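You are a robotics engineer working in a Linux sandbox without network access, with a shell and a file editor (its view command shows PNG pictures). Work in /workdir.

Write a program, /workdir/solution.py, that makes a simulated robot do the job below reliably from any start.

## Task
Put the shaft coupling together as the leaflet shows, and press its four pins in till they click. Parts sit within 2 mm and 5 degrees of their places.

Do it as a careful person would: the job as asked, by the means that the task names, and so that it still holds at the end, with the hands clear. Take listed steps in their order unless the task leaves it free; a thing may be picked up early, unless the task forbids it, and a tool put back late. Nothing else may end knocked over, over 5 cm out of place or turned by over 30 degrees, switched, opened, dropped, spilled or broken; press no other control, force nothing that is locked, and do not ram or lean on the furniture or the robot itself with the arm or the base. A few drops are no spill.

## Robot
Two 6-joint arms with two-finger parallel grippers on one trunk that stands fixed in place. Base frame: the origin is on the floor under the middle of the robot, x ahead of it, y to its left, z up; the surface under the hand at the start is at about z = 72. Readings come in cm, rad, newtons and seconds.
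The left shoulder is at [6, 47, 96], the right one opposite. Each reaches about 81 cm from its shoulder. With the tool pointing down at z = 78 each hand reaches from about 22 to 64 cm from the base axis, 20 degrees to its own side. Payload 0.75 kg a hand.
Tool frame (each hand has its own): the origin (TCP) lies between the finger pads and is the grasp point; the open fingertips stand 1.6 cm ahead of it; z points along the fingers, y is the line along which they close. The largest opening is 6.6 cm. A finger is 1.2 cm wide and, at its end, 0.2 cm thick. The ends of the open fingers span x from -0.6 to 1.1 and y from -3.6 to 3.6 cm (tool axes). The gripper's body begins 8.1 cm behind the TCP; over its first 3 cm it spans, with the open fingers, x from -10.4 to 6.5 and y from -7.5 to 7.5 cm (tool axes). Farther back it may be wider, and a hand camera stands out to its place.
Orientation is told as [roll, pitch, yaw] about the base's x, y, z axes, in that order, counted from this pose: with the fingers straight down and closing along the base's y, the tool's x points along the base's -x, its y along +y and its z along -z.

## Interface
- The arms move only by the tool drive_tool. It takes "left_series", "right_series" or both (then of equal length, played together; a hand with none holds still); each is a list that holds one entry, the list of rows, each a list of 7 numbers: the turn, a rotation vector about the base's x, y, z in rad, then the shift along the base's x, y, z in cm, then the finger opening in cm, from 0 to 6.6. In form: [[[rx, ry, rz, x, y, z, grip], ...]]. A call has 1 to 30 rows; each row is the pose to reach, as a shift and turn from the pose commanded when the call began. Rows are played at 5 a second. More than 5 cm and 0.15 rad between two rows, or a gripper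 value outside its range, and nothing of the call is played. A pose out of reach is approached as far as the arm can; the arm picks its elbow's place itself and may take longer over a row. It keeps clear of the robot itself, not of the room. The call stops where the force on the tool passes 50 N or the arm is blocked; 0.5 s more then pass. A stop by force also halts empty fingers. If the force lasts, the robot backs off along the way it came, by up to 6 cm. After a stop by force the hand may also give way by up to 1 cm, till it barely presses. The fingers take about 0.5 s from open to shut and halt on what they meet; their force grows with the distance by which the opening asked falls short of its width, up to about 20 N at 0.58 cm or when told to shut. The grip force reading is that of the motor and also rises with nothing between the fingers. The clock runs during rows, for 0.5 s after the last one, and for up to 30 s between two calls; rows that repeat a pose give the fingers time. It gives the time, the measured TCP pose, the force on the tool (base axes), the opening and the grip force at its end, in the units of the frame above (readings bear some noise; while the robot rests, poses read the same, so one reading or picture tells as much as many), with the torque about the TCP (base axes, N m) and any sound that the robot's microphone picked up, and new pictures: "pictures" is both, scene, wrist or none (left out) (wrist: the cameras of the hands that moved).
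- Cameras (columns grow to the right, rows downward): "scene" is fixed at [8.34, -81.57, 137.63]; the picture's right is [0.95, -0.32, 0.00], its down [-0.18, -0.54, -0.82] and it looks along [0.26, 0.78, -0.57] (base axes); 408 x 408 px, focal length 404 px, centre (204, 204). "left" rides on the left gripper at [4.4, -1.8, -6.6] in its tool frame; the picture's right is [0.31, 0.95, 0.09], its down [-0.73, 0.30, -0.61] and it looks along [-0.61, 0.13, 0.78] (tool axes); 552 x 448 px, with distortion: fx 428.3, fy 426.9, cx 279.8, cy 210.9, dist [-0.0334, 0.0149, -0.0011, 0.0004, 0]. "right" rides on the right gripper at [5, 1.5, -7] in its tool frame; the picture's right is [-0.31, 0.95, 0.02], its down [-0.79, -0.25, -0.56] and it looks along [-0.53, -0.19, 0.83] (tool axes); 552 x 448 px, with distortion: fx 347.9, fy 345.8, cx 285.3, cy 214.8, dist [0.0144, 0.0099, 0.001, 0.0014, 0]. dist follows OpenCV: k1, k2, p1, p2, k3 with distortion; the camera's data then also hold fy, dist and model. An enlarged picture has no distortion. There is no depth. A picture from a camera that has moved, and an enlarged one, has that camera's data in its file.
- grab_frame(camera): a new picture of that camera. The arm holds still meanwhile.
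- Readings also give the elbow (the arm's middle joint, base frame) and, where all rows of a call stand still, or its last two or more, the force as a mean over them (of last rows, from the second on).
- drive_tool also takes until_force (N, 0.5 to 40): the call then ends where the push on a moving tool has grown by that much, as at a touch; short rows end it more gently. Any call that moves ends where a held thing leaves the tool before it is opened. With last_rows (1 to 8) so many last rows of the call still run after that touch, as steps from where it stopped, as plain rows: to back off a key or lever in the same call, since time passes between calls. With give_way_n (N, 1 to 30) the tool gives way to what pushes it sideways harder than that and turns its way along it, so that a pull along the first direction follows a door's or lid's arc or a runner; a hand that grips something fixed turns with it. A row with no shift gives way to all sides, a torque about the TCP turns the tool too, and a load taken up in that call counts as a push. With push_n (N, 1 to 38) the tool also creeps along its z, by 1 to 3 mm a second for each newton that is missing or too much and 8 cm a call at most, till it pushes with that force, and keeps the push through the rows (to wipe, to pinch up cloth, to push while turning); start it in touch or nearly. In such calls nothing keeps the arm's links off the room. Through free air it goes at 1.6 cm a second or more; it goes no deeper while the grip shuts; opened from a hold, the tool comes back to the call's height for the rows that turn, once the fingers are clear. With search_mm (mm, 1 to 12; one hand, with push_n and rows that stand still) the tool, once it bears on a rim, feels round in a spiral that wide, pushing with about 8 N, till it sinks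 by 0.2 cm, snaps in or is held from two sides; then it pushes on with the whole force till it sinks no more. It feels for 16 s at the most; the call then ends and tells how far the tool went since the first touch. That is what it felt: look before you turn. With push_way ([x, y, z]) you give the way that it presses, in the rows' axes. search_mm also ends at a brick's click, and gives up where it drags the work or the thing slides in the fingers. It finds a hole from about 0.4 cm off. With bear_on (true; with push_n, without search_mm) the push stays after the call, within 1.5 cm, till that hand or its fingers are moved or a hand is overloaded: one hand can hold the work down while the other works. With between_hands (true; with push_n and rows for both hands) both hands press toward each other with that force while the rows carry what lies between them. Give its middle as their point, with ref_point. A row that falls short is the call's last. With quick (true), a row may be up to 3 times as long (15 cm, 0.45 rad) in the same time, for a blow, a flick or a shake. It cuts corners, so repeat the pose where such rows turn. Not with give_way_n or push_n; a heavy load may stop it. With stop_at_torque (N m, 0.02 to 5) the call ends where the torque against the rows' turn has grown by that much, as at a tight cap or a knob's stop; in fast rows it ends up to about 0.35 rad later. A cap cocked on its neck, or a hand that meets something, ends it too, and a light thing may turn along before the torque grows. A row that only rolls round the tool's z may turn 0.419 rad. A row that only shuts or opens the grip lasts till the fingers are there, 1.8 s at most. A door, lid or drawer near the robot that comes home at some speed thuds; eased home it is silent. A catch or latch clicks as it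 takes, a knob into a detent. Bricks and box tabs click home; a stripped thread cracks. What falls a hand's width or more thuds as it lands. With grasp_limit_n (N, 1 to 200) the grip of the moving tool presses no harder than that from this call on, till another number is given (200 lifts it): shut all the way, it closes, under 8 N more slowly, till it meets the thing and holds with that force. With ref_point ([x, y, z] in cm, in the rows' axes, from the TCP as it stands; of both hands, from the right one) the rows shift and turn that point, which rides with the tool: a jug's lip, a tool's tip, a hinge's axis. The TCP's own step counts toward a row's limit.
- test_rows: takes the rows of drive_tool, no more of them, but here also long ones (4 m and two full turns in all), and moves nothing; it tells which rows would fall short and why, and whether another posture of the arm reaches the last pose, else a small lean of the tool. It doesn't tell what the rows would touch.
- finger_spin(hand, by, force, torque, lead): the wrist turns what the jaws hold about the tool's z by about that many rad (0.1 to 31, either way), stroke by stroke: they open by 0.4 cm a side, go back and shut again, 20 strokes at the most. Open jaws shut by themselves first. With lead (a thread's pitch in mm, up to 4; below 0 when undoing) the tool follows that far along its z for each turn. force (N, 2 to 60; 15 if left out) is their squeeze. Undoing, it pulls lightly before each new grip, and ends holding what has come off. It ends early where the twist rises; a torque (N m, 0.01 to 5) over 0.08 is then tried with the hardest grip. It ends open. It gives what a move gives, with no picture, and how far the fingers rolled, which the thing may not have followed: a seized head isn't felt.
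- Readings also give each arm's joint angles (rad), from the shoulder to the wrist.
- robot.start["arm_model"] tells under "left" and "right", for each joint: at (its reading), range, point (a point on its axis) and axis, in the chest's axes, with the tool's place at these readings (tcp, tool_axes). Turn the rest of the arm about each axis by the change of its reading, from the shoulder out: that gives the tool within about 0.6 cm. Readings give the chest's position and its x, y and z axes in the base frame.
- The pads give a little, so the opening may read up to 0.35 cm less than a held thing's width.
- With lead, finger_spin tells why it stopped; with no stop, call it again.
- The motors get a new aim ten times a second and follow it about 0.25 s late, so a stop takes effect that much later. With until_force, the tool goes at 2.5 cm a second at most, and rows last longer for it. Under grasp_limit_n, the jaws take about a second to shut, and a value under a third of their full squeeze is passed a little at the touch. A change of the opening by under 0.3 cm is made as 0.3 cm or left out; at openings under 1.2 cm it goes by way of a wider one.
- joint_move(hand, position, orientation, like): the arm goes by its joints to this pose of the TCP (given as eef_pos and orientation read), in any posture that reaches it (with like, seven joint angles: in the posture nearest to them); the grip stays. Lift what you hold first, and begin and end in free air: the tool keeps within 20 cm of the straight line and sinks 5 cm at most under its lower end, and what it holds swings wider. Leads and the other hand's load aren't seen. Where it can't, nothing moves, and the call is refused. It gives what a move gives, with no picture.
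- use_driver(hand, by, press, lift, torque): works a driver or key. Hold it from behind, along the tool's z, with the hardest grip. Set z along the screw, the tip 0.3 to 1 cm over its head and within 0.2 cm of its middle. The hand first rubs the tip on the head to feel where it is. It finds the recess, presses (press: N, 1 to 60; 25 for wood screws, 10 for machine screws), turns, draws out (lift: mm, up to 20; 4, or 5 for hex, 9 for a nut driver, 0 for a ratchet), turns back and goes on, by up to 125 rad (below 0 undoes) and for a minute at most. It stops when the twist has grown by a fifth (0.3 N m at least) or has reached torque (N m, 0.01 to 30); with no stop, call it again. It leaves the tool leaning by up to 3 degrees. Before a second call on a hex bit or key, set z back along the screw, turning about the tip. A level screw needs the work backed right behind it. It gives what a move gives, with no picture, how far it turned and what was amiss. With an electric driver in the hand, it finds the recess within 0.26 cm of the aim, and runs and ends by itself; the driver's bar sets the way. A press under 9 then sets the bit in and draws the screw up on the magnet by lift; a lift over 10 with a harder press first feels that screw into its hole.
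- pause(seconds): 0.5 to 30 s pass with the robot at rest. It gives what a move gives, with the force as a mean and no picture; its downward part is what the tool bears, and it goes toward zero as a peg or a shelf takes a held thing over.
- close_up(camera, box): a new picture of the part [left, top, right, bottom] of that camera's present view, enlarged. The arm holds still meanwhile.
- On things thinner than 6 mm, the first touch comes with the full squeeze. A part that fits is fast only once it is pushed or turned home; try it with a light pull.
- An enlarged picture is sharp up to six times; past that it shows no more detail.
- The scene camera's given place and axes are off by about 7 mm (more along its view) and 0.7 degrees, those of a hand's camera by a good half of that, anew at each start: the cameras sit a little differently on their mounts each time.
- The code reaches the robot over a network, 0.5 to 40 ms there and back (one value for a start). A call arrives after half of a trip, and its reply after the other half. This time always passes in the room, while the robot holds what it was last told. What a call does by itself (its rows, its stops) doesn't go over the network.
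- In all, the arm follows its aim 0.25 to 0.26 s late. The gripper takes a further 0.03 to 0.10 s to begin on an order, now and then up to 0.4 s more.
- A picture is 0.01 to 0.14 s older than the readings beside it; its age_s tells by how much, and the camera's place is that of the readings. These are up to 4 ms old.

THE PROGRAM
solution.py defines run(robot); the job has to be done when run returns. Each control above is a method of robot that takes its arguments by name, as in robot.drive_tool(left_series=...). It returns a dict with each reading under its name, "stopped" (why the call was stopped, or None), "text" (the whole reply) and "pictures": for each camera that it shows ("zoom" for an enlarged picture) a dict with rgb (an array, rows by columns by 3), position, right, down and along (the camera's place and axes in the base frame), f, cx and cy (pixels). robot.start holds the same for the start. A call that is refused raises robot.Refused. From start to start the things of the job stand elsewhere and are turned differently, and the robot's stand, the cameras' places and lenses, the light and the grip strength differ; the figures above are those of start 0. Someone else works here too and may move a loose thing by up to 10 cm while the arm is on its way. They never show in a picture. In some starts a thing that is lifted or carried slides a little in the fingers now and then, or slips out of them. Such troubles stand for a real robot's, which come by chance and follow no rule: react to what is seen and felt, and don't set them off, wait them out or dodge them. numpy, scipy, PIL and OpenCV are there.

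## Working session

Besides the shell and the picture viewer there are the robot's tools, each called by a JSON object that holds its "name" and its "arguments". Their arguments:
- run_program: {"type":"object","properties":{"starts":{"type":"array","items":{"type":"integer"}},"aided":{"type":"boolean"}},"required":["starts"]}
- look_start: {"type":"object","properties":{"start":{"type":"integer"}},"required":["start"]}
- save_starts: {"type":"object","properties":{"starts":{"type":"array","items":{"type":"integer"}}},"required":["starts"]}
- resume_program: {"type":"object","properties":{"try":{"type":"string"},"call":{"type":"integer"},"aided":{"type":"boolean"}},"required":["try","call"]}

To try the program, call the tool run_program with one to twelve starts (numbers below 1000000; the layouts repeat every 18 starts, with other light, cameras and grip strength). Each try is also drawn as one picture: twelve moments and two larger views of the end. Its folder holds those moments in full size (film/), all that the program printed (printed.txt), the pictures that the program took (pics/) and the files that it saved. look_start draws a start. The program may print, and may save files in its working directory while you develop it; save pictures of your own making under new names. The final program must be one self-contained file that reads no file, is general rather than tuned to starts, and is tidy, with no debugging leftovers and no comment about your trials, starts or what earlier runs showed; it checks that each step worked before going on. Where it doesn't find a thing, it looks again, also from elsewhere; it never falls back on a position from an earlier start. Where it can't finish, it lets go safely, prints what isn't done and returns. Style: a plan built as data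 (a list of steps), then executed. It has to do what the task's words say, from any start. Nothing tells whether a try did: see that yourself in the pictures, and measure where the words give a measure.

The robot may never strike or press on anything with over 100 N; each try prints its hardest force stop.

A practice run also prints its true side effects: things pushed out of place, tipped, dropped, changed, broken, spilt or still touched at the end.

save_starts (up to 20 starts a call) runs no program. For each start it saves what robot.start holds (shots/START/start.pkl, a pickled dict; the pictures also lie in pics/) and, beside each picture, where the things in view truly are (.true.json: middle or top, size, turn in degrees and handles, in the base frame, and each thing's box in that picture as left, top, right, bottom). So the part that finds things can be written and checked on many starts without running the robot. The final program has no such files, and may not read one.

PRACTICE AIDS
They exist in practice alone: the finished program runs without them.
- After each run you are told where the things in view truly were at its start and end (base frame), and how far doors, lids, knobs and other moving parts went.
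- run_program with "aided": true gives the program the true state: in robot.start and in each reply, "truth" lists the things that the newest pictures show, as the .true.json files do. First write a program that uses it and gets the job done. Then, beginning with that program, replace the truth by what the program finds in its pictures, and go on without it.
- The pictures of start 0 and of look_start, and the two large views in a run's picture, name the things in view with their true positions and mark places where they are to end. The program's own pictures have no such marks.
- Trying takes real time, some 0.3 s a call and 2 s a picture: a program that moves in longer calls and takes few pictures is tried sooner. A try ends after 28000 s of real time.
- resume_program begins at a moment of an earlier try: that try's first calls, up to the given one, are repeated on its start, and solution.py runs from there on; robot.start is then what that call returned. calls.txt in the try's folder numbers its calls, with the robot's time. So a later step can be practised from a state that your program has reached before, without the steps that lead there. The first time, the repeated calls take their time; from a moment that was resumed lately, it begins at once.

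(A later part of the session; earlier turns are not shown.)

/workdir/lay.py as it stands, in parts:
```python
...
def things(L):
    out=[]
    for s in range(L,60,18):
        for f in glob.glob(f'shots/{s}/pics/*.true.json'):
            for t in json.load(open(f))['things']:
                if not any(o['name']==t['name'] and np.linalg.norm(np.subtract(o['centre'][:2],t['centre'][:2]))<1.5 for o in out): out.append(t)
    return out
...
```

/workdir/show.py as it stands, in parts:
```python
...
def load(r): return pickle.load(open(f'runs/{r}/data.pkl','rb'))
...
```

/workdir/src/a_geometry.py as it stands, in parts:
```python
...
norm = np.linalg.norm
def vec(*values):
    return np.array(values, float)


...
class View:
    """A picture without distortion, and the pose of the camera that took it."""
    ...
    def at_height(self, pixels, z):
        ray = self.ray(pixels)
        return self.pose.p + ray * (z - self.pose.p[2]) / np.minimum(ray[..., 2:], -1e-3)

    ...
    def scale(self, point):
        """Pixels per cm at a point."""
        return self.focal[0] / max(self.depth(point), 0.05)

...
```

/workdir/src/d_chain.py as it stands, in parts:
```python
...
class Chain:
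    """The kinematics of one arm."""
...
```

```bash
cd /workdir && cat src/c_vision.py src/d_chain.py
```

```text
# ---------------------------------------------------------------- vision

def outline(view, shape, pose, gap, with_holes=True):
    """Visible edge points of a posed shape: in its own frame, in pixels, and their normals in the picture."""
    spacing = max(0.08, gap / view.scale(pose(shape.middle)))
    points, tangents = shape.edges(pose.inverse(view.pose.p), spacing, with_holes)
    pixels = view.project(pose(points))
    along = unit(view.project(pose(points + 0.01 * tangents)) - pixels)
    return points, pixels, np.column_stack([along[:, 1], -along[:, 0]])


def edge_peaks(view, pixels, normals, reach):
    """Offsets and strengths (0 to 1) of the clearest picture edges along each normal."""
    offsets = np.arange(-reach - 2, reach + 3)
    line = pixels[:, None] + normals[:, None] * offsets[:, None]
    along = np.column_stack([-normals[:, 1], normals[:, 0]])[:, None]
    profile = np.mean([sample(view.tone, line + k * along) for k in range(-2, 3)], axis=0)
    slope = norm(profile[:, 2:] - profile[:, :-2], axis=2) / 2
    grain = np.clip(np.percentile(slope, 35), 0.001, 0.008)
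    before, here, after = slope[:, :-2], slope[:, 1:-1], slope[:, 2:]
    is_peak = (here > before) & (here >= after) & (here > 2.5 * grain)
    place = offsets[2:-2] + is_peak * 0.5 * (before - after) / np.minimum(before - 2 * here + after, -1e-9)
    strength = is_peak * here ** 2 / (here ** 2 + (5 * grain) ** 2)
    best = np.argsort(-strength, axis=1)[:, :6]
    return np.take_along_axis(place, best, axis=1), np.take_along_axis(strength, best, axis=1)


def refine(view, shape, pose, hidden, shift=0.25, tilt=0.04):
    """Fit a shape's edges to the picture from a near guess; gives the pose and the share of edges found."""
    rng = np.random.default_rng(0)
    pivot = Pose(shape.middle)
    score = 0.0
    for shrink, starts in ((1.0, 40), (0.4, 20), (0.2, 1), (0.1, 1)):
        points, pixels, normals = outline(view, shape, pose, 7)
        usable = view.shows(pixels)
        usable[usable] = ~hidden[pixels[usable, 1].astype(int), pixels[usable, 0].astype(int)]
        if usable.sum() < max(25, 0.2 * len(usable)):
            return pose, 0.0
        points, pixels, normals = points[usable], pixels[usable], normals[usable]

        def nudged(step, pose=pose):
            return (pose @ pivot).moved(step[:3], step[3:]) @ pivot.inverse

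        jacobian = np.column_stack([((view.project(nudged(1e-4 * e)(points)) - pixels) * normals).sum(axis=1) / 1e-4
                                    for e in np.eye(6)])
        prior = shrink * np.repeat([shift, tilt], 3)
        spread = np.sqrt(np.mean(jacobian ** 2 @ prior ** 2))
        place, strength = edge_peaks(view, pixels, normals, int(np.clip(2 * spread, 8, 70)))
        steps = rng.normal(size=(starts, 6)) * prior
        steps[0] = 0
        for width in np.geomspace(max(0.6 * spread, 1.5), max(0.08 * spread, 1.0), 10):
            miss = place - (steps @ jacobian.T)[..., None]
            match = strength * np.exp(-0.5 * (miss / width) ** 2)
            weight = match.max(axis=2)
            pull = weight * (match * miss).sum(axis=2) / (match.sum(axis=2) + 1e-9)
            normal = (jacobian.T * weight[:, None]) @ jacobian + np.diag((width / prior) ** 2)
            steps += 1.3 * np.linalg.solve(normal, (pull @ jacobian)[..., None])[..., 0]
        best = weight.mean(axis=1).argmax()
        pose, score = nudged(steps[best]), weight[best].mean()
    return pose, score


def edge_field(view, hidden, blur):
    """The direction of the picture's edges as doubled-angle vectors, smeared by `blur` pixels."""
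    tone = cv2.GaussianBlur(view.tone, (0, 0), 0.8)
    gx, gy = (cv2.Sobel(tone, cv2.CV_32F, *order, scale=1 / 8) for order in ((1, 0), (0, 1)))
    xx, yy, xy = (gx * gx).sum(axis=2), (gy * gy).sum(axis=2), (gx * gy).sum(axis=2)
    weight = ~hidden / (xx + yy + np.clip(12 * np.median(xx + yy), 1e-4, 1e-3))
    field_ = cv2.GaussianBlur(np.dstack([(xx - yy) * weight, 2 * xy * weight]).astype(np.float32), (0, 0), blur)
    field_[[0, -1]] = field_[:, [0, -1]] = 0
    return field_


def agreement(field_, pixels, normals):
    """How well each row of edge pixels lies along the picture's edges."""
    doubled = np.column_stack([normals[:, 0] ** 2 - normals[:, 1] ** 2, 2 * normals[:, 0] * normals[:, 1]])
    return np.einsum("mnk,nk->m", sample(field_, pixels), doubled) / len(normals)


def sweep(view, field_, shape, guess, across, along):
    """The best match of a shape within `across` cm beside and `along` cm along the line of sight to a guess."""
    middle = guess(shape.middle)
    sight = unit(middle - view.pose.p)
    points, _, normals = outline(view, shape, guess, 14, with_holes=False)
    reach = across * view.scale(middle)
    ticks = np.linspace(-reach, reach, 2 * int(np.clip(reach / 2, 2, 30)) + 1)
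    slides = np.stack(np.meshgrid(ticks, ticks), axis=-1).reshape(-1, 2).astype(np.float32)
    found = []
    for farther in np.linspace(-along, along, 7):
        pose = guess.moved(farther * sight)
        scores = agreement(field_, view.project(pose(points)).astype(np.float32) + slides[:, None], normals)
        ray = view.ray(view.project(middle) + slides[scores.argmax()])
        found.append((scores.max(), pose.moved(norm(pose(shape.middle) - view.pose.p) * (ray - sight))))
    return max(found, key=lambda entry: entry[0])


def best_spin(view, field_, shape, pose):
    """Turn a pose about its own axis until the four holes lie on those in the picture."""
    def score(candidate):
        _, pixels, normals = outline(view, shape, candidate, 14)
        return agreement(field_, pixels[None], normals)[0]

    return max((pose.moved(0, pose.axis * angle) for angle in np.radians(np.arange(-45, 45, 3))), key=score)


def match(view, shape, guess, hidden, across, along, spin=False, tilt=0.04):
    """Search round a guess, then fit; gives the pose and the share of edges found."""
    if view.depth(guess(shape.middle)) < 3:
        return guess, 0.0
    scale = view.scale(guess(shape.middle))
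    field_ = edge_field(view, hidden, np.clip(across * scale / 40, 1.5, 5))
    pose = sweep(view, field_, shape, guess, across, along)[1]
    pose = sweep(view, field_, shape, pose, across / 4, along / 2)[1]
    if spin and len(shape.holes):
        pose = best_spin(view, field_, shape, pose)
    return refine(view, shape, pose, hidden, np.clip(8 / scale, 0.12, 0.5), tilt)


# ---------------------------------------------------------------- arms

def twist(start, end):
    """Shift and rotation vector that take one pose to another."""
    return np.r_[end.p - start.p, rotvec_of(end.R @ start.R.T)]


class Chain:
    """The kinematics of one arm."""

    def __init__(self, model, chest):
        self.used = norm(model["axis"], axis=1) > 0.5
        self.home = np.array(model["at"])[self.used]
        self.limits = np.array(model["range"])[self.used]
        self.points = np.array(model["point"])[self.used] + chest
        self.axes = unit(np.array(model["axis"])[self.used])
        self.tool = Pose(model["tcp"] + chest, Rotation.from_matrix(np.transpose(model["tool_axes"])).as_matrix())
        self.shoulder, elbow, wrist = self.points[[1, 2, 4]]
        self.length = norm(elbow - self.shoulder) + norm(wrist - elbow)
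        self.hand_length = norm(self.tool.p - wrist)

    def forward(self, q):
        """The tool's pose and its Jacobian."""
        frame, axes, points = Pose(np.zeros(3)), [], []
        for axis, point, rotation in zip(self.axes, self.points, turn(self.axes * (q - self.home)[:, None])):
            axes.append(frame.R @ axis)
            points.append(frame(point))
            frame = frame @ Pose(point - rotation @ point, rotation)
        tool = frame @ self.tool
        return tool, np.hstack([np.cross(axes, tool.p - points), axes]).T

    def solve(self, goal, q):
        """The joint angles near q that bring the tool as close to the goal as the arm allows."""
        for _ in range(25):
            tool, jacobian = self.forward(q)
            step = np.linalg.solve(jacobian.T @ jacobian + 1e-3 * np.eye(6), jacobian.T @ twist(tool, goal))
            q = np.clip(q + step / max(1.0, np.abs(step).max() / 0.25), *self.limits.T)
            if np.abs(step).max() < 1e-5:
                break
        return q

    def span(self, tool):
        """From the shoulder to the wrist."""
        return tool.p - self.hand_length * tool.axis - self.shoulder

    def spare_reach(self, tool):
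        return self.length - norm(self.span(tool))

    def within_reach(self, tool):
        return tool.moved(unit(self.span(tool)) * min(self.spare_reach(tool) - 0.2, 0))
```

```bash
cd /workdir && cat src/e_arm.py exp_common.py exp.py lay.py mont.py
```

```text
NO_FORCE = np.zeros(3)
NO_LOAD = 0.0
WIDE_OPEN = 6.6


def hand_at(tip, yaw=0.0, pitch=0.0):
    """The tool pose with its fingertips at a point; it faces along `yaw`, and `pitch` points the fingers that way."""
    R = turn(UP * yaw) @ turn(vec(0, -pitch, 0)) @ FINGERS_DOWN
    return Pose(tip - R @ TIP, R)


class Arm:
    """One arm: follows poses and forces in spite of its soft, sticky joints, and looks through its hand camera."""
    STIFFNESS = vec(4300, 26500, 22700, 1040, 3700, 1040)  # N cm per rad
    FRICTION = vec(0.0053, 0.0031, 0.0078, 0.0015, 0.0012, 0.0049)  # rad of lag without load
    GEAR_LOSS = vec(0, 0.5, 0, 0, 0, 0)  # share of a joint's load that adds to its friction

    def __init__(self, robot, side, state):
        self.robot, self.side, self.state = robot, side, state
        self.chain = Chain(state["arm_model"][side], vec(*state["chest position"]))
        self.command = self.joints
        self.opening = min(self.width, WIDE_OPEN)
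        self.level = np.eye(3)
        self.lens = View(state["pictures"][side], self.reading.inverse)
        self.trim = np.zeros(6)
        self.force = NO_FORCE

    def sensed(self, name):
        return self.state[f"{self.side}_{name}"]

    @property
    def width(self):
        return self.sensed("gripper_width")

    @property
    def reading(self):
        return Pose(vec(*self.sensed("eef_pos")),
                    Rotation.from_euler("xyz", self.sensed("orientation")).as_matrix() @ FINGERS_DOWN)

    @property
    def joints(self):
        return self.chain.solve(self.reading, vec(*self.sensed("joint angles"))[self.chain.used])

    @property
    def tool(self):
        """The tool's pose, freed of the tilt error that the camera has found in the readings."""
        reading = self.reading
        return Pose(reading.p, self.level @ reading.R)

    def as_read(self, goal):
        return Pose(goal.p, self.level.T @ goal.R)

    def spare_reach(self, goal):
        return self.chain.spare_reach(self.as_read(goal))

    def joints_for(self, goal, near):
        return self.chain.solve(self.chain.within_reach(self.as_read(goal)), near)

    def aim(self, q, step, force=NO_FORCE):
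        """The command that brings the joints to q, coming by `step`, while the fingertips exert a force."""
        tool, jacobian = self.chain.forward(q)
        sag = vec(0, 0.003 + 4.9e-4 * jacobian[2, 1], 3.2e-4 * jacobian[2, 2], 0, 0, 0)
        load = sag + jacobian.T @ np.r_[force, np.cross(tool.R @ TIP, force)] / self.STIFFNESS
        return q + self.trim + load + (self.FRICTION + self.GEAR_LOSS * np.abs(load)) * np.clip(step / 0.0015, -1, 1)

    def note(self, reply, command):
        self.state.update(reply)
        self.command = command
        if reply["stopped"]:
            self.command, self.force = self.joints, NO_FORCE

    def go(self, goal):
        """Move through free air."""
        start = self.joints
        q = self.joints_for(goal, start)
        command = np.clip(self.aim(q, q - start), *self.chain.limits.T)
        pose = self.chain.forward(command)[0]
        like = np.zeros(len(self.chain.used))
        like[self.chain.used] = command
        self.note(self.robot.joint_move(
            hand=self.side, position=pose.p.tolist(), like=like.tolist(),
            orientation=Rotation.from_matrix(pose.R @ FINGERS_DOWN).as_euler("xyz").tolist()), command)
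        self.force = NO_FORCE
        self.trim = 0.97 * self.trim + 0.25 * np.clip(q - self.joints, -0.02, 0.02)

    def play(self, commands, **options):
        """Command a list of joint angles, one row each."""
        for first in range(0, len(commands), 30):
            batch = commands[first:first + 30]
            start = self.chain.forward(self.command)[0]
            moves = [twist(start, self.chain.forward(q)[0]) for q in batch]
            rows = [np.r_[move[3:], move[:3], self.opening].tolist() for move in moves]
            self.note(self.robot.drive_tool(**{f"{self.side}_series": [rows]}, **options), batch[-1])
            if self.state["stopped"]:
                break

    def slide(self, goal, force=NO_FORCE, pace=0.2, start=None):
        """Move in a straight line, `pace` cm a row, while the force at the fingertips goes over to a new one."""
        start, q = start or self.tool, self.joints
        move = twist(start, goal)
        count = int(np.ceil(max(norm(move[:3]) / pace, norm(move[3:]) / 0.03, norm(force - self.force) / 1.5, 2)))
        commands, origin = [], q
        for share in np.linspace(0, 1, count + 1)[1:]:
            q = self.joints_for(start.moved(share * move[:3], share * move[3:]), q)
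            commands.append(self.aim(q, q - origin, self.force + share * (force - self.force)))
        self.force = force
        self.play(commands + commands[-1:])

    def grip(self, opening, squeeze=200):
        self.opening = opening
        self.play([self.command] * 3, grasp_limit_n=squeeze)

    def view(self, point=None, radius=None):
        """A new picture: whole, or enlarged round a point."""
        if point is None:
            picture = self.robot.grab_frame(camera=self.side)["pictures"][self.side]
        else:
            local = self.tool.inverse(point)
            half = np.clip(radius * self.lens.scale(local) / self.lens.size[1], 1 / 12, 0.49) * self.lens.size
            middle = np.clip(self.lens.project(local), half, self.lens.size - half)
            box = np.round([*(middle - half), *(middle + half)]).astype(int).tolist()
            picture = self.robot.close_up(camera=self.side, box=box)["pictures"]["zoom"]
        view = View(picture)
        view.pose = self.tool @ self.lens.pose
        return view

    def finger_hulls(self):
        return Fingers(self.width).hulls(self.tool)

import pickle,time
np.set_printoptions(precision=2,suppress=True,linewidth=250)
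NAMES={HALF:'coupling half',HUB:'coupling hub',BUSH:'rubber bush',PIN:'coupling pin'}
def truth(st,sh): return [Pose(vec(*t['centre'][:2],t['foot_top_z'][0]),turn(UP*np.radians(t['yaw']+45))) for t in st['truth'] if t['name']==NAMES[sh]]
def tr(st,sh,near=None): return [(t['centre'],t['tilt'],t['yaw']) for t in st['truth'] if t['name']==NAMES[sh] and (near is None or norm(vec(*t['centre'][:2])-near[:2])<3)]
def at(tip,yaw=0,pitch=0): return hand_at(np.array(tip,float),yaw,pitch)
def calib(arm):
    v=arm.view(); p,sc=match(v,Fingers(arm.width),arm.tool,v.cover(),1.3,1.3,tilt=.006)
    arm.lens.pose=p.inverse@v.pose; print('calib',(arm.tool.inverse@p).p,sc)
def see(arm,sh,guess,across=.6,level=True,extra=()):
    v=arm.view(guess(sh.middle),sh.extent*1.15+across); p,sc=match(v,sh,guess,v.cover(*arm.finger_hulls(),*extra),across,across,spin=True)
    if level and sc>.5:
        rel=arm.tool.inverse@p; arm.level=turn(swing(p.axis,UP))@arm.level; p=arm.tool@rel
    print('see',sh.name,round(sc,2),p.p,np.degrees(rotvec_of(p.R)),'level',np.degrees(rotvec_of(arm.level)),'tip',arm.tool(TIP))
    return p
def rep(arm,tag=''):
    r=arm.state
    print(tag,r['time'],'tip',arm.tool(TIP),'F',arm.sensed('force'),'w',arm.width,arm.sensed('grip_force'),r['stopped'] or '',*[l for l in r['text'].split('\n') if not l.startswith(('left_','right_','chest','time','left joints','right joints'))])
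def held(arm,sh,guess):
    v=arm.view(guess(sh.middle),sh.extent*1.15+.8); p,sc=match(v,sh,guess,v.cover(*arm.finger_hulls()),.4,.3,tilt=.04)
    rel=arm.tool.inverse@p
    print('held',round(sc,2),rel.p,rel.axis); return rel
def settle(arm,goal,point=TIP,within=.06,tries=6):
    errs=[]
    for i in range(tries):
        arm.go(goal); e=arm.tool(point)-goal(point); errs.append(np.round(e*10,1))
        if norm(e[:2])<within and abs(e[2])<.15: break
    print('  settle',*errs)
def run(robot):
    st=dict(robot.start); L,R=Arm(robot,'left',st),Arm(robot,'right',st)
    log=[]
    def look(A,y):
        pitch=.26-np.arcsin(-A.lens.pose.axis[0]); g=at([0,0,0],0,pitch); g=g.moved(vec(26,y,108)-g(A.lens.pose.p))
        A.go(g); return g
    look(R,-36)
    for A,s in ((L,1),(R,-1)):
        for y in (4,20,36):
            look(A,s*y); robot.pause(seconds=.5); pic=robot.grab_frame(camera=A.side)['pictures'][A.side]
            log.append((A.side,pic,A.tool.p,A.tool.R,A.width))
    pickle.dump(log,open('log.pkl','wb'))
import json,glob,numpy as np,cv2
def things(L):
    out=[]
    for s in range(L,60,18):
        for f in glob.glob(f'shots/{s}/pics/*.true.json'):
            for t in json.load(open(f))['things']:
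                if not any(o['name']==t['name'] and np.linalg.norm(np.subtract(o['centre'][:2],t['centre'][:2]))<1.5 for o in out): out.append(t)
    return out
if __name__=='__main__':
  ims=[]
  for L in range(18):
    im=np.full((220,370,3),255,np.uint8); k=3.7
    P=lambda x,y:(int(185-y*k),int(220-(x-12)*k))
    for s in (1,-1):
        for r in (55.5,59): cv2.circle(im,P(6,47*s),int(r*k),(200,200,200),1,cv2.LINE_AA)
    far=0
    for t in things(L):
        x,y=t['centre'][:2]; n=t['name']
        if n in('coupling half','coupling hub','rubber bush','coupling pin'):
            cv2.circle(im,P(x,y),int(t['size'][0]/2*k),{'lf':(200,80,0),'ub':(120,120,120),'sh':(0,60,230),'in':(0,170,200)}[n[-2:]],-1,cv2.LINE_AA)
            if n!='coupling half': far=max(far,np.hypot(x-6,47-abs(y)))
        elif 'size' in t:
            b=cv2.boxPoints(((x,y),t['size'][:2],t['yaw'])); cv2.polylines(im,[np.array([P(*p) for p in b])],True,(0,0,0),1,cv2.LINE_AA)
            if x<55 and 'tray' not in n: print(L,n,t['centre'],t['size'])
    cv2.putText(im,f'{L} far {far:.0f}',(3,212),0,.5,(0,0,0)); cv2.rectangle(im,(0,0),(369,219),(0,0,0)); ims.append(im)
  cv2.imwrite('v/a.png',np.vstack([np.hstack(ims[i:i+3]) for i in range(0,18,3)]))
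import sys,cv2,numpy as np
def mont(files,out,cols,scale=1.0,label=True):
    ims=[cv2.imread(f) if isinstance(f,str) else f for f in files]
    ims=[cv2.resize(i,None,fx=scale,fy=scale,interpolation=cv2.INTER_AREA if scale<1 else cv2.INTER_CUBIC) for i in ims]
    h=max(i.shape[0] for i in ims);w=max(i.shape[1] for i in ims)
    rows=(len(ims)+cols-1)//cols
    o=np.zeros((rows*h,cols*w,3),np.uint8)
    for k,i in enumerate(ims):
        i=i.copy()
        if label and isinstance(files[k],str): cv2.putText(i,files[k][-34:],(2,12),0,0.4,(0,255,255),1)
        o[k//cols*h:k//cols*h+i.shape[0],k%cols*w:k%cols*w+i.shape[1]]=i
    cv2.imwrite(out,o)
if __name__=='__main__':
    mont(sys.argv[4:],sys.argv[1],int(sys.argv[2]),float(sys.argv[3]))
```

```bash
cd /workdir && cat plot.py && ls runs | tail -30 && ls runs/017_start55 runs/017_start55/pics && ls shots | tr '\n' ' ' && python3 lay.py && python3 -c "
import lay,json
for t in lay.things(0): print(t)
"
```

```text
import cv2,numpy as np
def panel(series,title,w=370,h=260):
    im=np.full((h,w,3),255,np.uint8)
    al=np.vstack([np.c_[x,y] for x,y,*_ in series]); lo,hi=al.min(0),al.max(0); hi=np.maximum(hi,lo+1e-6)
    cols=[(200,0,0),(0,150,0),(0,0,220),(0,140,200),(150,0,150),(90,90,90)]
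    for i,(x,y,*o) in enumerate(series):
        p=(np.c_[x,y]-lo)/(hi-lo)*[w-30,-(h-50)]+[15,h-20]; p=p.astype(int)
        if not o: cv2.polylines(im,[p],False,cols[i%6],1,cv2.LINE_AA)
        for a in p: cv2.circle(im,tuple(map(int,a)),2,cols[i%6],-1)
    cv2.putText(im,f'{title} x[{lo[0]:.1f},{hi[0]:.1f}] y[{lo[1]:.2f},{hi[1]:.2f}]',(4,14),0,.42,(0,0,0),1,cv2.LINE_AA); cv2.rectangle(im,(0,0),(w-1,h-1),(180,180,180))
    return im
def grid(ims,c,f):
    while len(ims)%c: ims.append(ims[0]*0)
    cv2.imwrite(f,np.vstack([np.hstack(ims[i:i+c]) for i in range(0,len(ims),c)]))
002_start0
003_start0
004_start0
004_start2
004_start7
004_start9
006_start0
007_start0
008_start0
009_start0
010_start0
011_start0
012_start1
012_start12
012_start8
013_start0
014_start0
015_start0
016_start0
017_start55
017_start57
017_start58
017_start59
017_start60
017_start63
017_start64
017_start65
017_start67
017_start68
runs/017_start55:
calls.txt
film
film.png
log.pkl
pics
printed.txt
solution.py

runs/017_start55/pics:
000_left.json
000_left.png
000_right.json
000_right.png
000_scene.json
000_scene.png
004_left.json
004_left.png
008_left.json
008_left.png
011_left.json
011_left.png
015_right.json
015_right.png
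018_right.json
018_right.png
021_right.json
021_right.png
0 1 10 11 12 13 14 15 16 17 18 19 2 20 21 22 23 24 25 26 27 28 29 3 30 31 32 33 34 35 4 41 49 5 6 7 8 9 11 steel sleeve [48.6, 30.3, 77.1] [8.0, 2.4, 2.4]
11 steel sleeve [54.1, 28.6, 78.3] [8.0, 2.4, 2.4]
{'name': 'coupling half', 'centre': [32.0, -2.9, 75.8], 'size': [10.2, 10.2, 7.6], 'yaw': -50.0, 'tilt': 0, 'foot_top_z': [72.0, 79.6], 'box': [174, 210, 214, 244]}
{'name': 'coupling hub', 'centre': [37.3, -22.1, 74.4], 'size': [10.2, 10.2, 4.0], 'yaw': -140.0, 'tilt': 0, 'foot_top_z': [72.4, 76.4], 'box': [220, 261, 265, 297]}
{'name': 'rubber bush', 'centre': [24.4, -18.1, 73.3], 'size': [2.0, 2.0, 1.8], 'yaw': 38.0, 'tilt': 0, 'foot_top_z': [72.4, 74.2], 'box': [178, 274, 187, 285]}
{'name': 'rubber bush', 'centre': [27.0, -24.7, 73.3], 'size': [2.0, 2.0, 1.8], 'yaw': -86.0, 'tilt': 0, 'foot_top_z': [72.4, 74.2], 'box': [198, 291, 208, 303]}
{'name': 'rubber bush', 'centre': [27.9, -28.9, 73.3], 'size': [2.0, 2.0, 1.8], 'yaw': 54.0, 'tilt': 0, 'foot_top_z': [72.4, 74.2], 'box': [209, 305, 218, 318]}
{'name': 'rubber bush', 'centre': [28.6, -33.5, 73.3], 'size': [2.0, 2.0, 1.8], 'yaw': 22.0, 'tilt': 0, 'foot_top_z': [72.4, 74.2], 'box': [220, 321, 230, 334]}
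{'name': 'coupling pin', 'centre': [32.7, 30.0, 74.4], 'size': [1.6, 1.6, 4.0], 'yaw': 12.0, 'tilt': 0, 'foot_top_z': [72.4, 76.4], 'box': [162, 161, 167, 174]}
{'name': 'coupling pin', 'centre': [34.9, 22.3, 74.4], 'size': [1.6, 1.6, 4.0], 'yaw': -179.0, 'tilt': 0, 'foot_top_z': [72.4, 76.4], 'box': [175, 172, 180, 185]}
{'name': 'coupling pin', 'centre': [43.2, 30.0, 74.4], 'size': [1.6, 1.6, 4.0], 'yaw': 86.0, 'tilt': 0, 'foot_top_z': [72.4, 76.4], 'box': [194, 156, 198, 168]}
{'name': 'coupling pin', 'centre': [45.9, 23.9, 74.4], 'size': [1.6, 1.6, 4.0], 'yaw': 94.0, 'tilt': 0, 'foot_top_z': [72.4, 76.4], 'box': [208, 163, 213, 173]}
{'name': 'coupling pin tray', 'centre': [39.6, 26.4, 73.0], 'size': [24.0, 26.0, 2.0], 'yaw': -80.0, 'tilt': 0, 'foot_top_z': [72.0, 74.0], 'box': [138, 149, 243, 205]}
{'name': 'flapped carton near flap', 'centre': [59.3, 5.7, 81.4], 'handles': [[53.5, 6.3, 80.8]], 'moves': 'turns', 'axis': [-0.11, -0.99, 0.0], 'pivot': [66.2, 4.9, 82.1], 'now': 186.0, 'shut_open': [0.0, 186.0], 'box': [245, 153, 306, 191]}
{'name': 'coupling bush tray', 'centre': [32.2, -25.7, 72.7], 'size': [24.0, 26.0, 1.4], 'yaw': -78.0, 'tilt': 0, 'foot_top_z': [72.0, 73.4], 'box': [159, 244, 310, 367]}
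{'name': 'shaft coupling leaflet', 'centre': [61.1, -27.6, 85.3], 'size': [42.0, 19.3, 26.5], 'yaw': -92.0, 'tilt': 0, 'foot_top_z': [72.0, 98.5], 'box': [270, 128, 408, 361]}
{'name': 'steel sleeve', 'centre': [65.0, 37.4, 79.0], 'size': [8.0, 2.4, 2.4], 'yaw': 101.0, 'tilt': 91, 'foot_top_z': [75.0, 83.0], 'box': [245, 119, 253, 128]}
{'name': 'steel sleeve', 'centre': [67.3, 35.8, 79.5], 'size': [8.0, 2.4, 2.4], 'yaw': 48.0, 'tilt': 21, 'foot_top_z': [77.0, 82.1], 'box': [252, 127, 263, 133]}
{'name': 'steel sleeve', 'centre': [71.2, 31.5, 81.1], 'size': [8.0, 2.4, 2.4], 'yaw': -117.0, 'tilt': 34, 'foot_top_z': [79.2, 82.9], 'box': [286, 86, 295, 104]}
```

View /workdir/v/a.png

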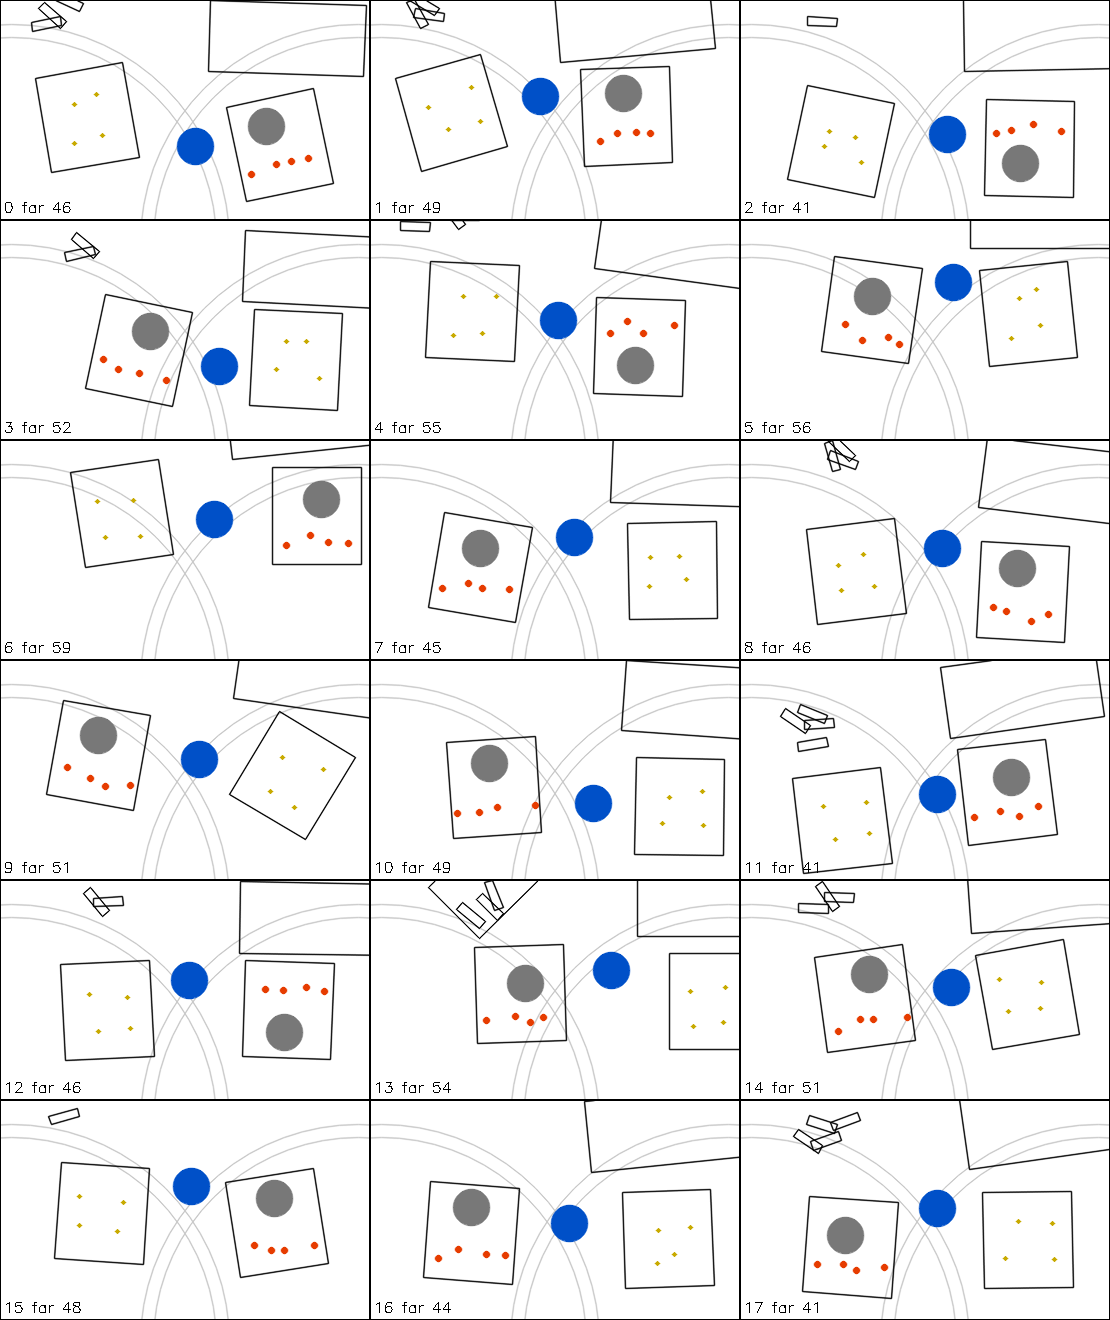

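```bash
cd /workdir && python3 mont.py v/a.png 6 0.55 $(for s in 55 59 60 64 67; do ls runs/017_start$s/pics/0{04,08,11}_left.png runs/017_start$s/pics/0{15,18,21}_right.png; done) && cat runs/017_start55/calls.txt | head -30 && cat runs/017_start55/printed.txt | head -50; cat runs/016_start0/solution.py | sed -n '/^def run/,$p'
```

```text
1 1.7 s joint_move
2 3.1 s joint_move
3 4.1 s pause
4 4.1 s grab_frame
5 5.6 s joint_move
6 6.6 s pause
7 6.6 s grab_frame
8 7.8 s joint_move
9 8.8 s pause
10 8.8 s grab_frame
11 10.6 s joint_move
12 11.6 s pause
13 11.6 s grab_frame
14 13.1 s joint_move
15 14.1 s pause
16 14.1 s grab_frame
17 15.3 s joint_move
18 16.3 s pause
19 16.3 s grab_frame
def run(robot):
    st=dict(robot.start); L,R=Arm(robot,'left',st),Arm(robot,'right',st)
    half=truth(st,HALF)[0]; bushes=truth(st,BUSH); hub=truth(st,HUB)[0]; pins=truth(st,PIN)
    L.go(at([28,38,100]))
    R.go(at(bushes[1].p+UP*8)); calib(R)
    ks=sorted(range(4),key=lambda k:abs(wrap(bearing(half.R@hole_offset(k)))))
    def place(p,yaw,rel):
        Rr=turn(UP*yaw)@FINGERS_DOWN; Rr=turn(np.clip(swing(Rr@rel.axis,UP),-.08,.08))@Rr
        return Pose(p-Rr@rel.p,Rr)
    def gauge():
        v=R.view(half(HALF.middle),6.5); H,sc=match(v,HALF,half,v.cover(*R.finger_hulls()),1,1,spin=True)
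        for h in ks[:k+1]:
            TOP=Shape('top',outside=[(0,1),(.12,.88)],bore=[(0,.53),(.12,.65)])
            g=H@Pose(hole_offset(h)+UP*4.7); v=R.view(g.p,1.6); p,sc=refine(v,TOP,g,v.cover(*R.finger_hulls()),.1,.005); print('   gauge',h,round(sc,2),H.inverse(p(UP*.12))-hole_offset(h))
    for k,b in enumerate(bushes):
        R.grip(3.6)
        R.go(at(b.p+UP*10))
        R.go(at(b.p+UP*5)); b=see(R,BUSH,b,1.5)
        R.go(at(b.p+UP*2.6)); b=see(R,BUSH,b)
        settle(R,at(b.p+UP*1.1),within=.1)
        R.grip(0,4)
        R.go(R.tool.moved(UP*11)); rel=held(R,BUSH,b.moved(UP*11))
        h=ks[k]; yaw=wrap(bearing(half.R@hole_offset(h))-.8,np.pi)+.8
        def over(z): return place(half(hole_offset(h)+UP*(HALF_FACE+z)),yaw,rel)
        R.go(over(6)); half=see(R,HALF,half,1.5,extra=BUSH.hulls(R.tool@rel))
        R.go(over(1)); half=see(R,HALF,half,.4,extra=BUSH.hulls(R.tool@rel))
        settle(R,over(.2),rel.p)
        R.slide(over(-.3),-UP*2,.12,start=over(.2))
        R.slide(R.tool)
        R.grip(2.8); R.go(R.tool.moved(UP*1.6)); R.grip(1.3); half=see(R,HALF,half)
        top=half(hole_offset(h)+UP*HALF_FACE)
        settle(R,at(top+UP*1.6,yaw)); R.slide(at(top+UP*1.3,yaw))
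        f=6
        while f<31 and R.tool(TIP)[2]-top[2]>[.3,0,-1,.3][k]:
            z=R.tool(TIP)[2]-top[2]
            R.slide(at(top+UP*(z-.25),yaw),-UP*f); 
            if f>12: rep(R,f'press{f} {R.tool(TIP)-top} {tr(st,BUSH,top)}')
            if z-(R.tool(TIP)[2]-top[2])<.1: f+=1.5 if f>11 else 3
        R.slide(R.tool); R.go(R.tool.moved(UP*7)); print(tr(st,HALF),tr(st,BUSH,top),st.get('heard'))
        R.grip(6.6); R.go(at(half.p+UP*10,.3)); gauge()
    R.grip(6.6)
    R.go(at(half.p+UP*12,.3)); R.go(at(half.p+UP*10.3,.3)); half=see(R,HALF,half)
    R.go(at(hub.p+UP*12)); hub=see(R,HUB,hub,1.5)
    yaw=.3+wrap(bearing(hub.R[:,0])-bearing(half.R[:,0]),QUARTER)
    R.go(at(hub.p+UP*5,yaw)); hub=see(R,HUB,hub)
    settle(R,at(hub.p+UP*2.3,yaw)); hub=see(R,HUB,hub); R.grip(0); rel=held(R,HUB,hub)
    R.go(R.tool.moved(UP*12)); rel=held(R,HUB,R.tool@rel)
    spin=min(range(4),key=lambda k:abs(wrap(bearing(-(half@Pose(UP*0,turn(UP*k*QUARTER))@rel.inverse).R[:,0])-.3)))
    def over(z): return half@Pose(UP*(HALF_FACE+z),turn(UP*spin*QUARTER))@rel.inverse
    R.go(over(7)); R.go(over(5)); R.go(over(4)); rel=held(R,HUB,R.tool@rel); settle(R,over(3.3),rel.p)
    R.slide(over(.2),start=over(3.3),pace=.12); rep(R,f'hub {half.inverse((R.tool@rel).p)} {tr(st,HUB)}')
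    R.slide(R.tool); R.grip(5); R.trim*=0; R.go(R.tool.moved(UP*3)); R.grip(2.6); H=see(R,HUB,half.moved(UP*4.8)); top=H(UP*4); print(tr(st,HUB))
    settle(R,at(top+UP*.3,.3))
    for f in (2,6,12,18,24,30):
        z=R.tool(TIP)[2]-top[2]; R.slide(at(top+UP*(z-.25),.3),-UP*f); rep(R,f'hubpress{f} {R.tool(TIP)-top} {tr(st,HUB)}')
    R.slide(R.tool); R.go(R.tool.moved(UP*2)); R.grip(5); print(tr(st,HUB),tr(st,HALF))
    settle(R,at(top-UP*1.5,.3)); R.grip(0)
    for f in (2,4,6,8,10):
        R.slide(R.tool.moved(UP*.1),UP*f); rep(R,f'pull{f} {R.tool(TIP)-top} {tr(st,HUB)}')
    R.slide(R.tool,-UP*5);R.slide(R.tool); R.grip(6.6); R.go(R.tool.moved(UP*8))
    R.go(at(half.p+[-7,-9,9],.9,.5)); R.view(half(UP*4.7),6)ls: cannot access 'runs/017_start59/pics/015_right.png': No such file or directory
ls: cannot access 'runs/017_start60/pics/015_right.png': No such file or directory
```

View /workdir/v/a.png

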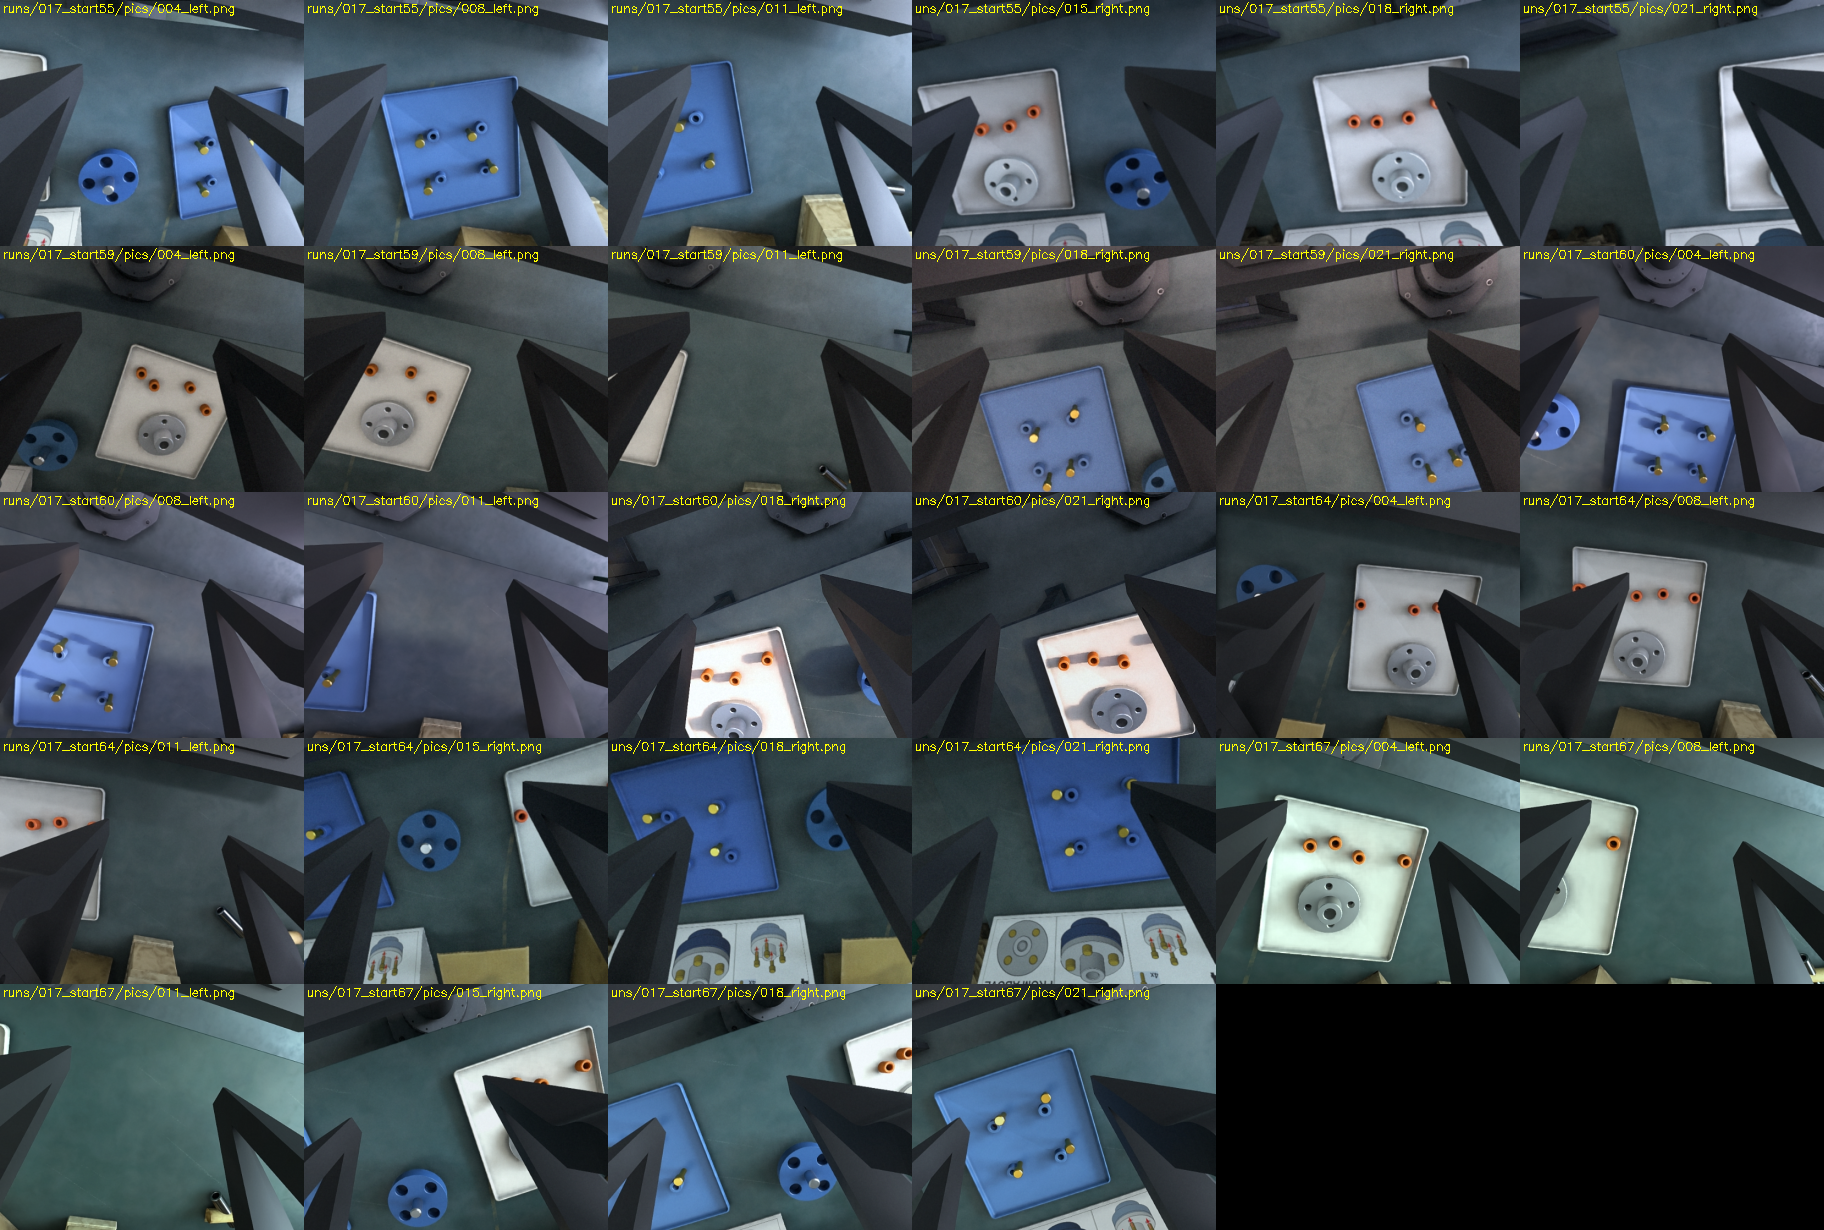

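```bash
cd /workdir && export OMP_NUM_THREADS=1 && cat src/[a-e]_*.py > base.py && cat > t1.py <<'E'
from base import *
import pickle,glob,lay
np.set_printoptions(precision=2,suppress=True,linewidth=200)
st=pickle.load(open('shots/0/start.pkl','rb'))
c=Chain(st['arm_model']['left'],vec(*st['chest position'])); print(c.length,c.hand_length,c.shoulder,c.limits.T)
res={}
for f in sorted(glob.glob('runs/017*/log.pkl')):
    s=int(f.split('start')[1].split('/')[0]); T=lay.things(s%18)
    for side,pic,p,R,w in pickle.load(open(f,'rb')):
        v=View(pic); warm=v.tone[...,0]-v.tone[...,2]; red=v.tone[...,0]-v.tone[...,1]
        n,lab,stt,cen=cv2.connectedComponentsWithStats((warm>.3).astype(np.uint8))
        for i in range(1,n):
            P=v.at_height(cen[i],74); a=stt[i,4]/v.scale(P)**2
            if a<.3: continue
            t=min((t for t in T if t['name'] in('rubber bush','coupling pin')),key=lambda t:norm(P[:2]-t['centre'][:2])); d=norm(P[:2]-t['centre'][:2])
            m=lab==i
            res.setdefault(t['name'] if d<6 else 'other',[]).append((a,np.median(warm[m]),red[m].sum()/warm[m].sum(),d,s))
for k,r in res.items():
    r=np.array(r); print(k,len(r)); print(np.percentile(r,[0,5,25,50,75,95,100],axis=0).T)
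# start pictures
import json
res={}
for d in glob.glob('shots/*'):
    st=pickle.load(open(d+'/start.pkl','rb')); s=int(d.split('/')[1]); T=lay.things(s%18)
    for side in('left','right'):
        v=View(st['pictures'][side]); warm=v.tone[...,0]-v.tone[...,2]; red=v.tone[...,0]-v.tone[...,1]
        n,lab,stt,cen=cv2.connectedComponentsWithStats((warm>.3).astype(np.uint8))
        for i in range(1,n):
            P=v.at_height(cen[i],74); a=stt[i,4]/v.scale(P)**2
            if a<.3: continue
            t=min((t for t in T if t['name'] in('rubber bush','coupling pin')),key=lambda t:norm(P[:2]-t['centre'][:2])); dd=norm(P[:2]-t['centre'][:2])
            m=lab==i
            res.setdefault(t['name'] if dd<6 else 'other',[]).append((a,np.median(warm[m]),red[m].sum()/warm[m].sum(),dd,s))
for k,r in res.items():
    r=np.array(r); print(k,len(r)); print(np.percentile(r,[0,5,25,50,75,95,100],axis=0).T)
E
python3 t1.py
```

```text
60.58725555858787 19.975960552624258 [ 6.01 46.99 95.98] [[-3.05 -1.82  0.03 -3.05 -1.83 -3.05]
 [ 3.05  1.22  3.11  3.05  2.2   3.05]]
coupling pin 84
[[ 0.71  1.35  1.68  1.87  2.12  2.27  2.49]
 [ 0.34  0.48  0.55  0.59  0.69  0.73  0.81]
 [-0.05  0.04  0.15  0.25  0.27  0.31  0.33]
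 [ 0.29  0.67  1.59  2.49  3.58  5.    5.81]
 [55.   55.   58.   60.   65.   68.   68.  ]]
other 148
[[  0.3    0.4    1.02   1.98   3.34  33.05 122.72]
 [  0.3    0.3    0.31   0.4    0.45   0.51   0.7 ]
 [  0.03   0.04   0.19   0.28   0.36   0.6    1.26]
 [  6.49  17.98  21.81  26.36  30.51  39.16  51.28]
 [ 55.    55.    57.    64.    65.    68.    68.  ]]
rubber bush 94
[[ 0.5   1.41  3.44  3.93  4.39  4.87  5.52]
 [ 0.48  0.52  0.6   0.71  0.79  0.91  0.94]
 [ 0.42  0.46  0.52  0.64  0.69  0.82  0.86]
 [ 0.15  0.47  0.9   1.48  2.42  3.21  4.9 ]
 [55.   55.   58.   63.   65.   68.   68.  ]]
rubber bush 126
[[ 0.66  2.34  3.78  4.26  4.75  5.28  5.7 ]
 [ 0.34  0.61  0.67  0.75  0.83  0.93  1.  ]
 [ 0.43  0.47  0.52  0.6   0.69  0.74  0.79]
 [ 0.12  0.39  1.02  1.59  2.38  3.84  4.28]
 [ 0.    2.   10.   18.   27.75 41.   49.  ]]
other 1017
[[  0.3    0.37   0.96   2.39   8.13  96.16 727.71]
 [  0.3    0.3    0.32   0.38   0.47   0.62   0.87]
 [  0.05   0.16   0.31   0.4    0.56   1.05   1.61]
 [  6.13  21.48  30.25  42.85  60.7   84.78 156.18]
 [  0.     1.    10.    19.    28.    41.    49.  ]]
coupling pin 111
[[ 0.42  1.02  1.62  1.87  2.06  2.38  2.75]
 [ 0.38  0.45  0.51  0.59  0.66  0.76  0.91]
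 [ 0.    0.05  0.13  0.19  0.24  0.32  0.37]
 [ 0.17  0.57  1.12  2.14  3.26  4.86  5.83]
 [ 0.    1.5   9.   18.   27.   38.   49.  ]]
```

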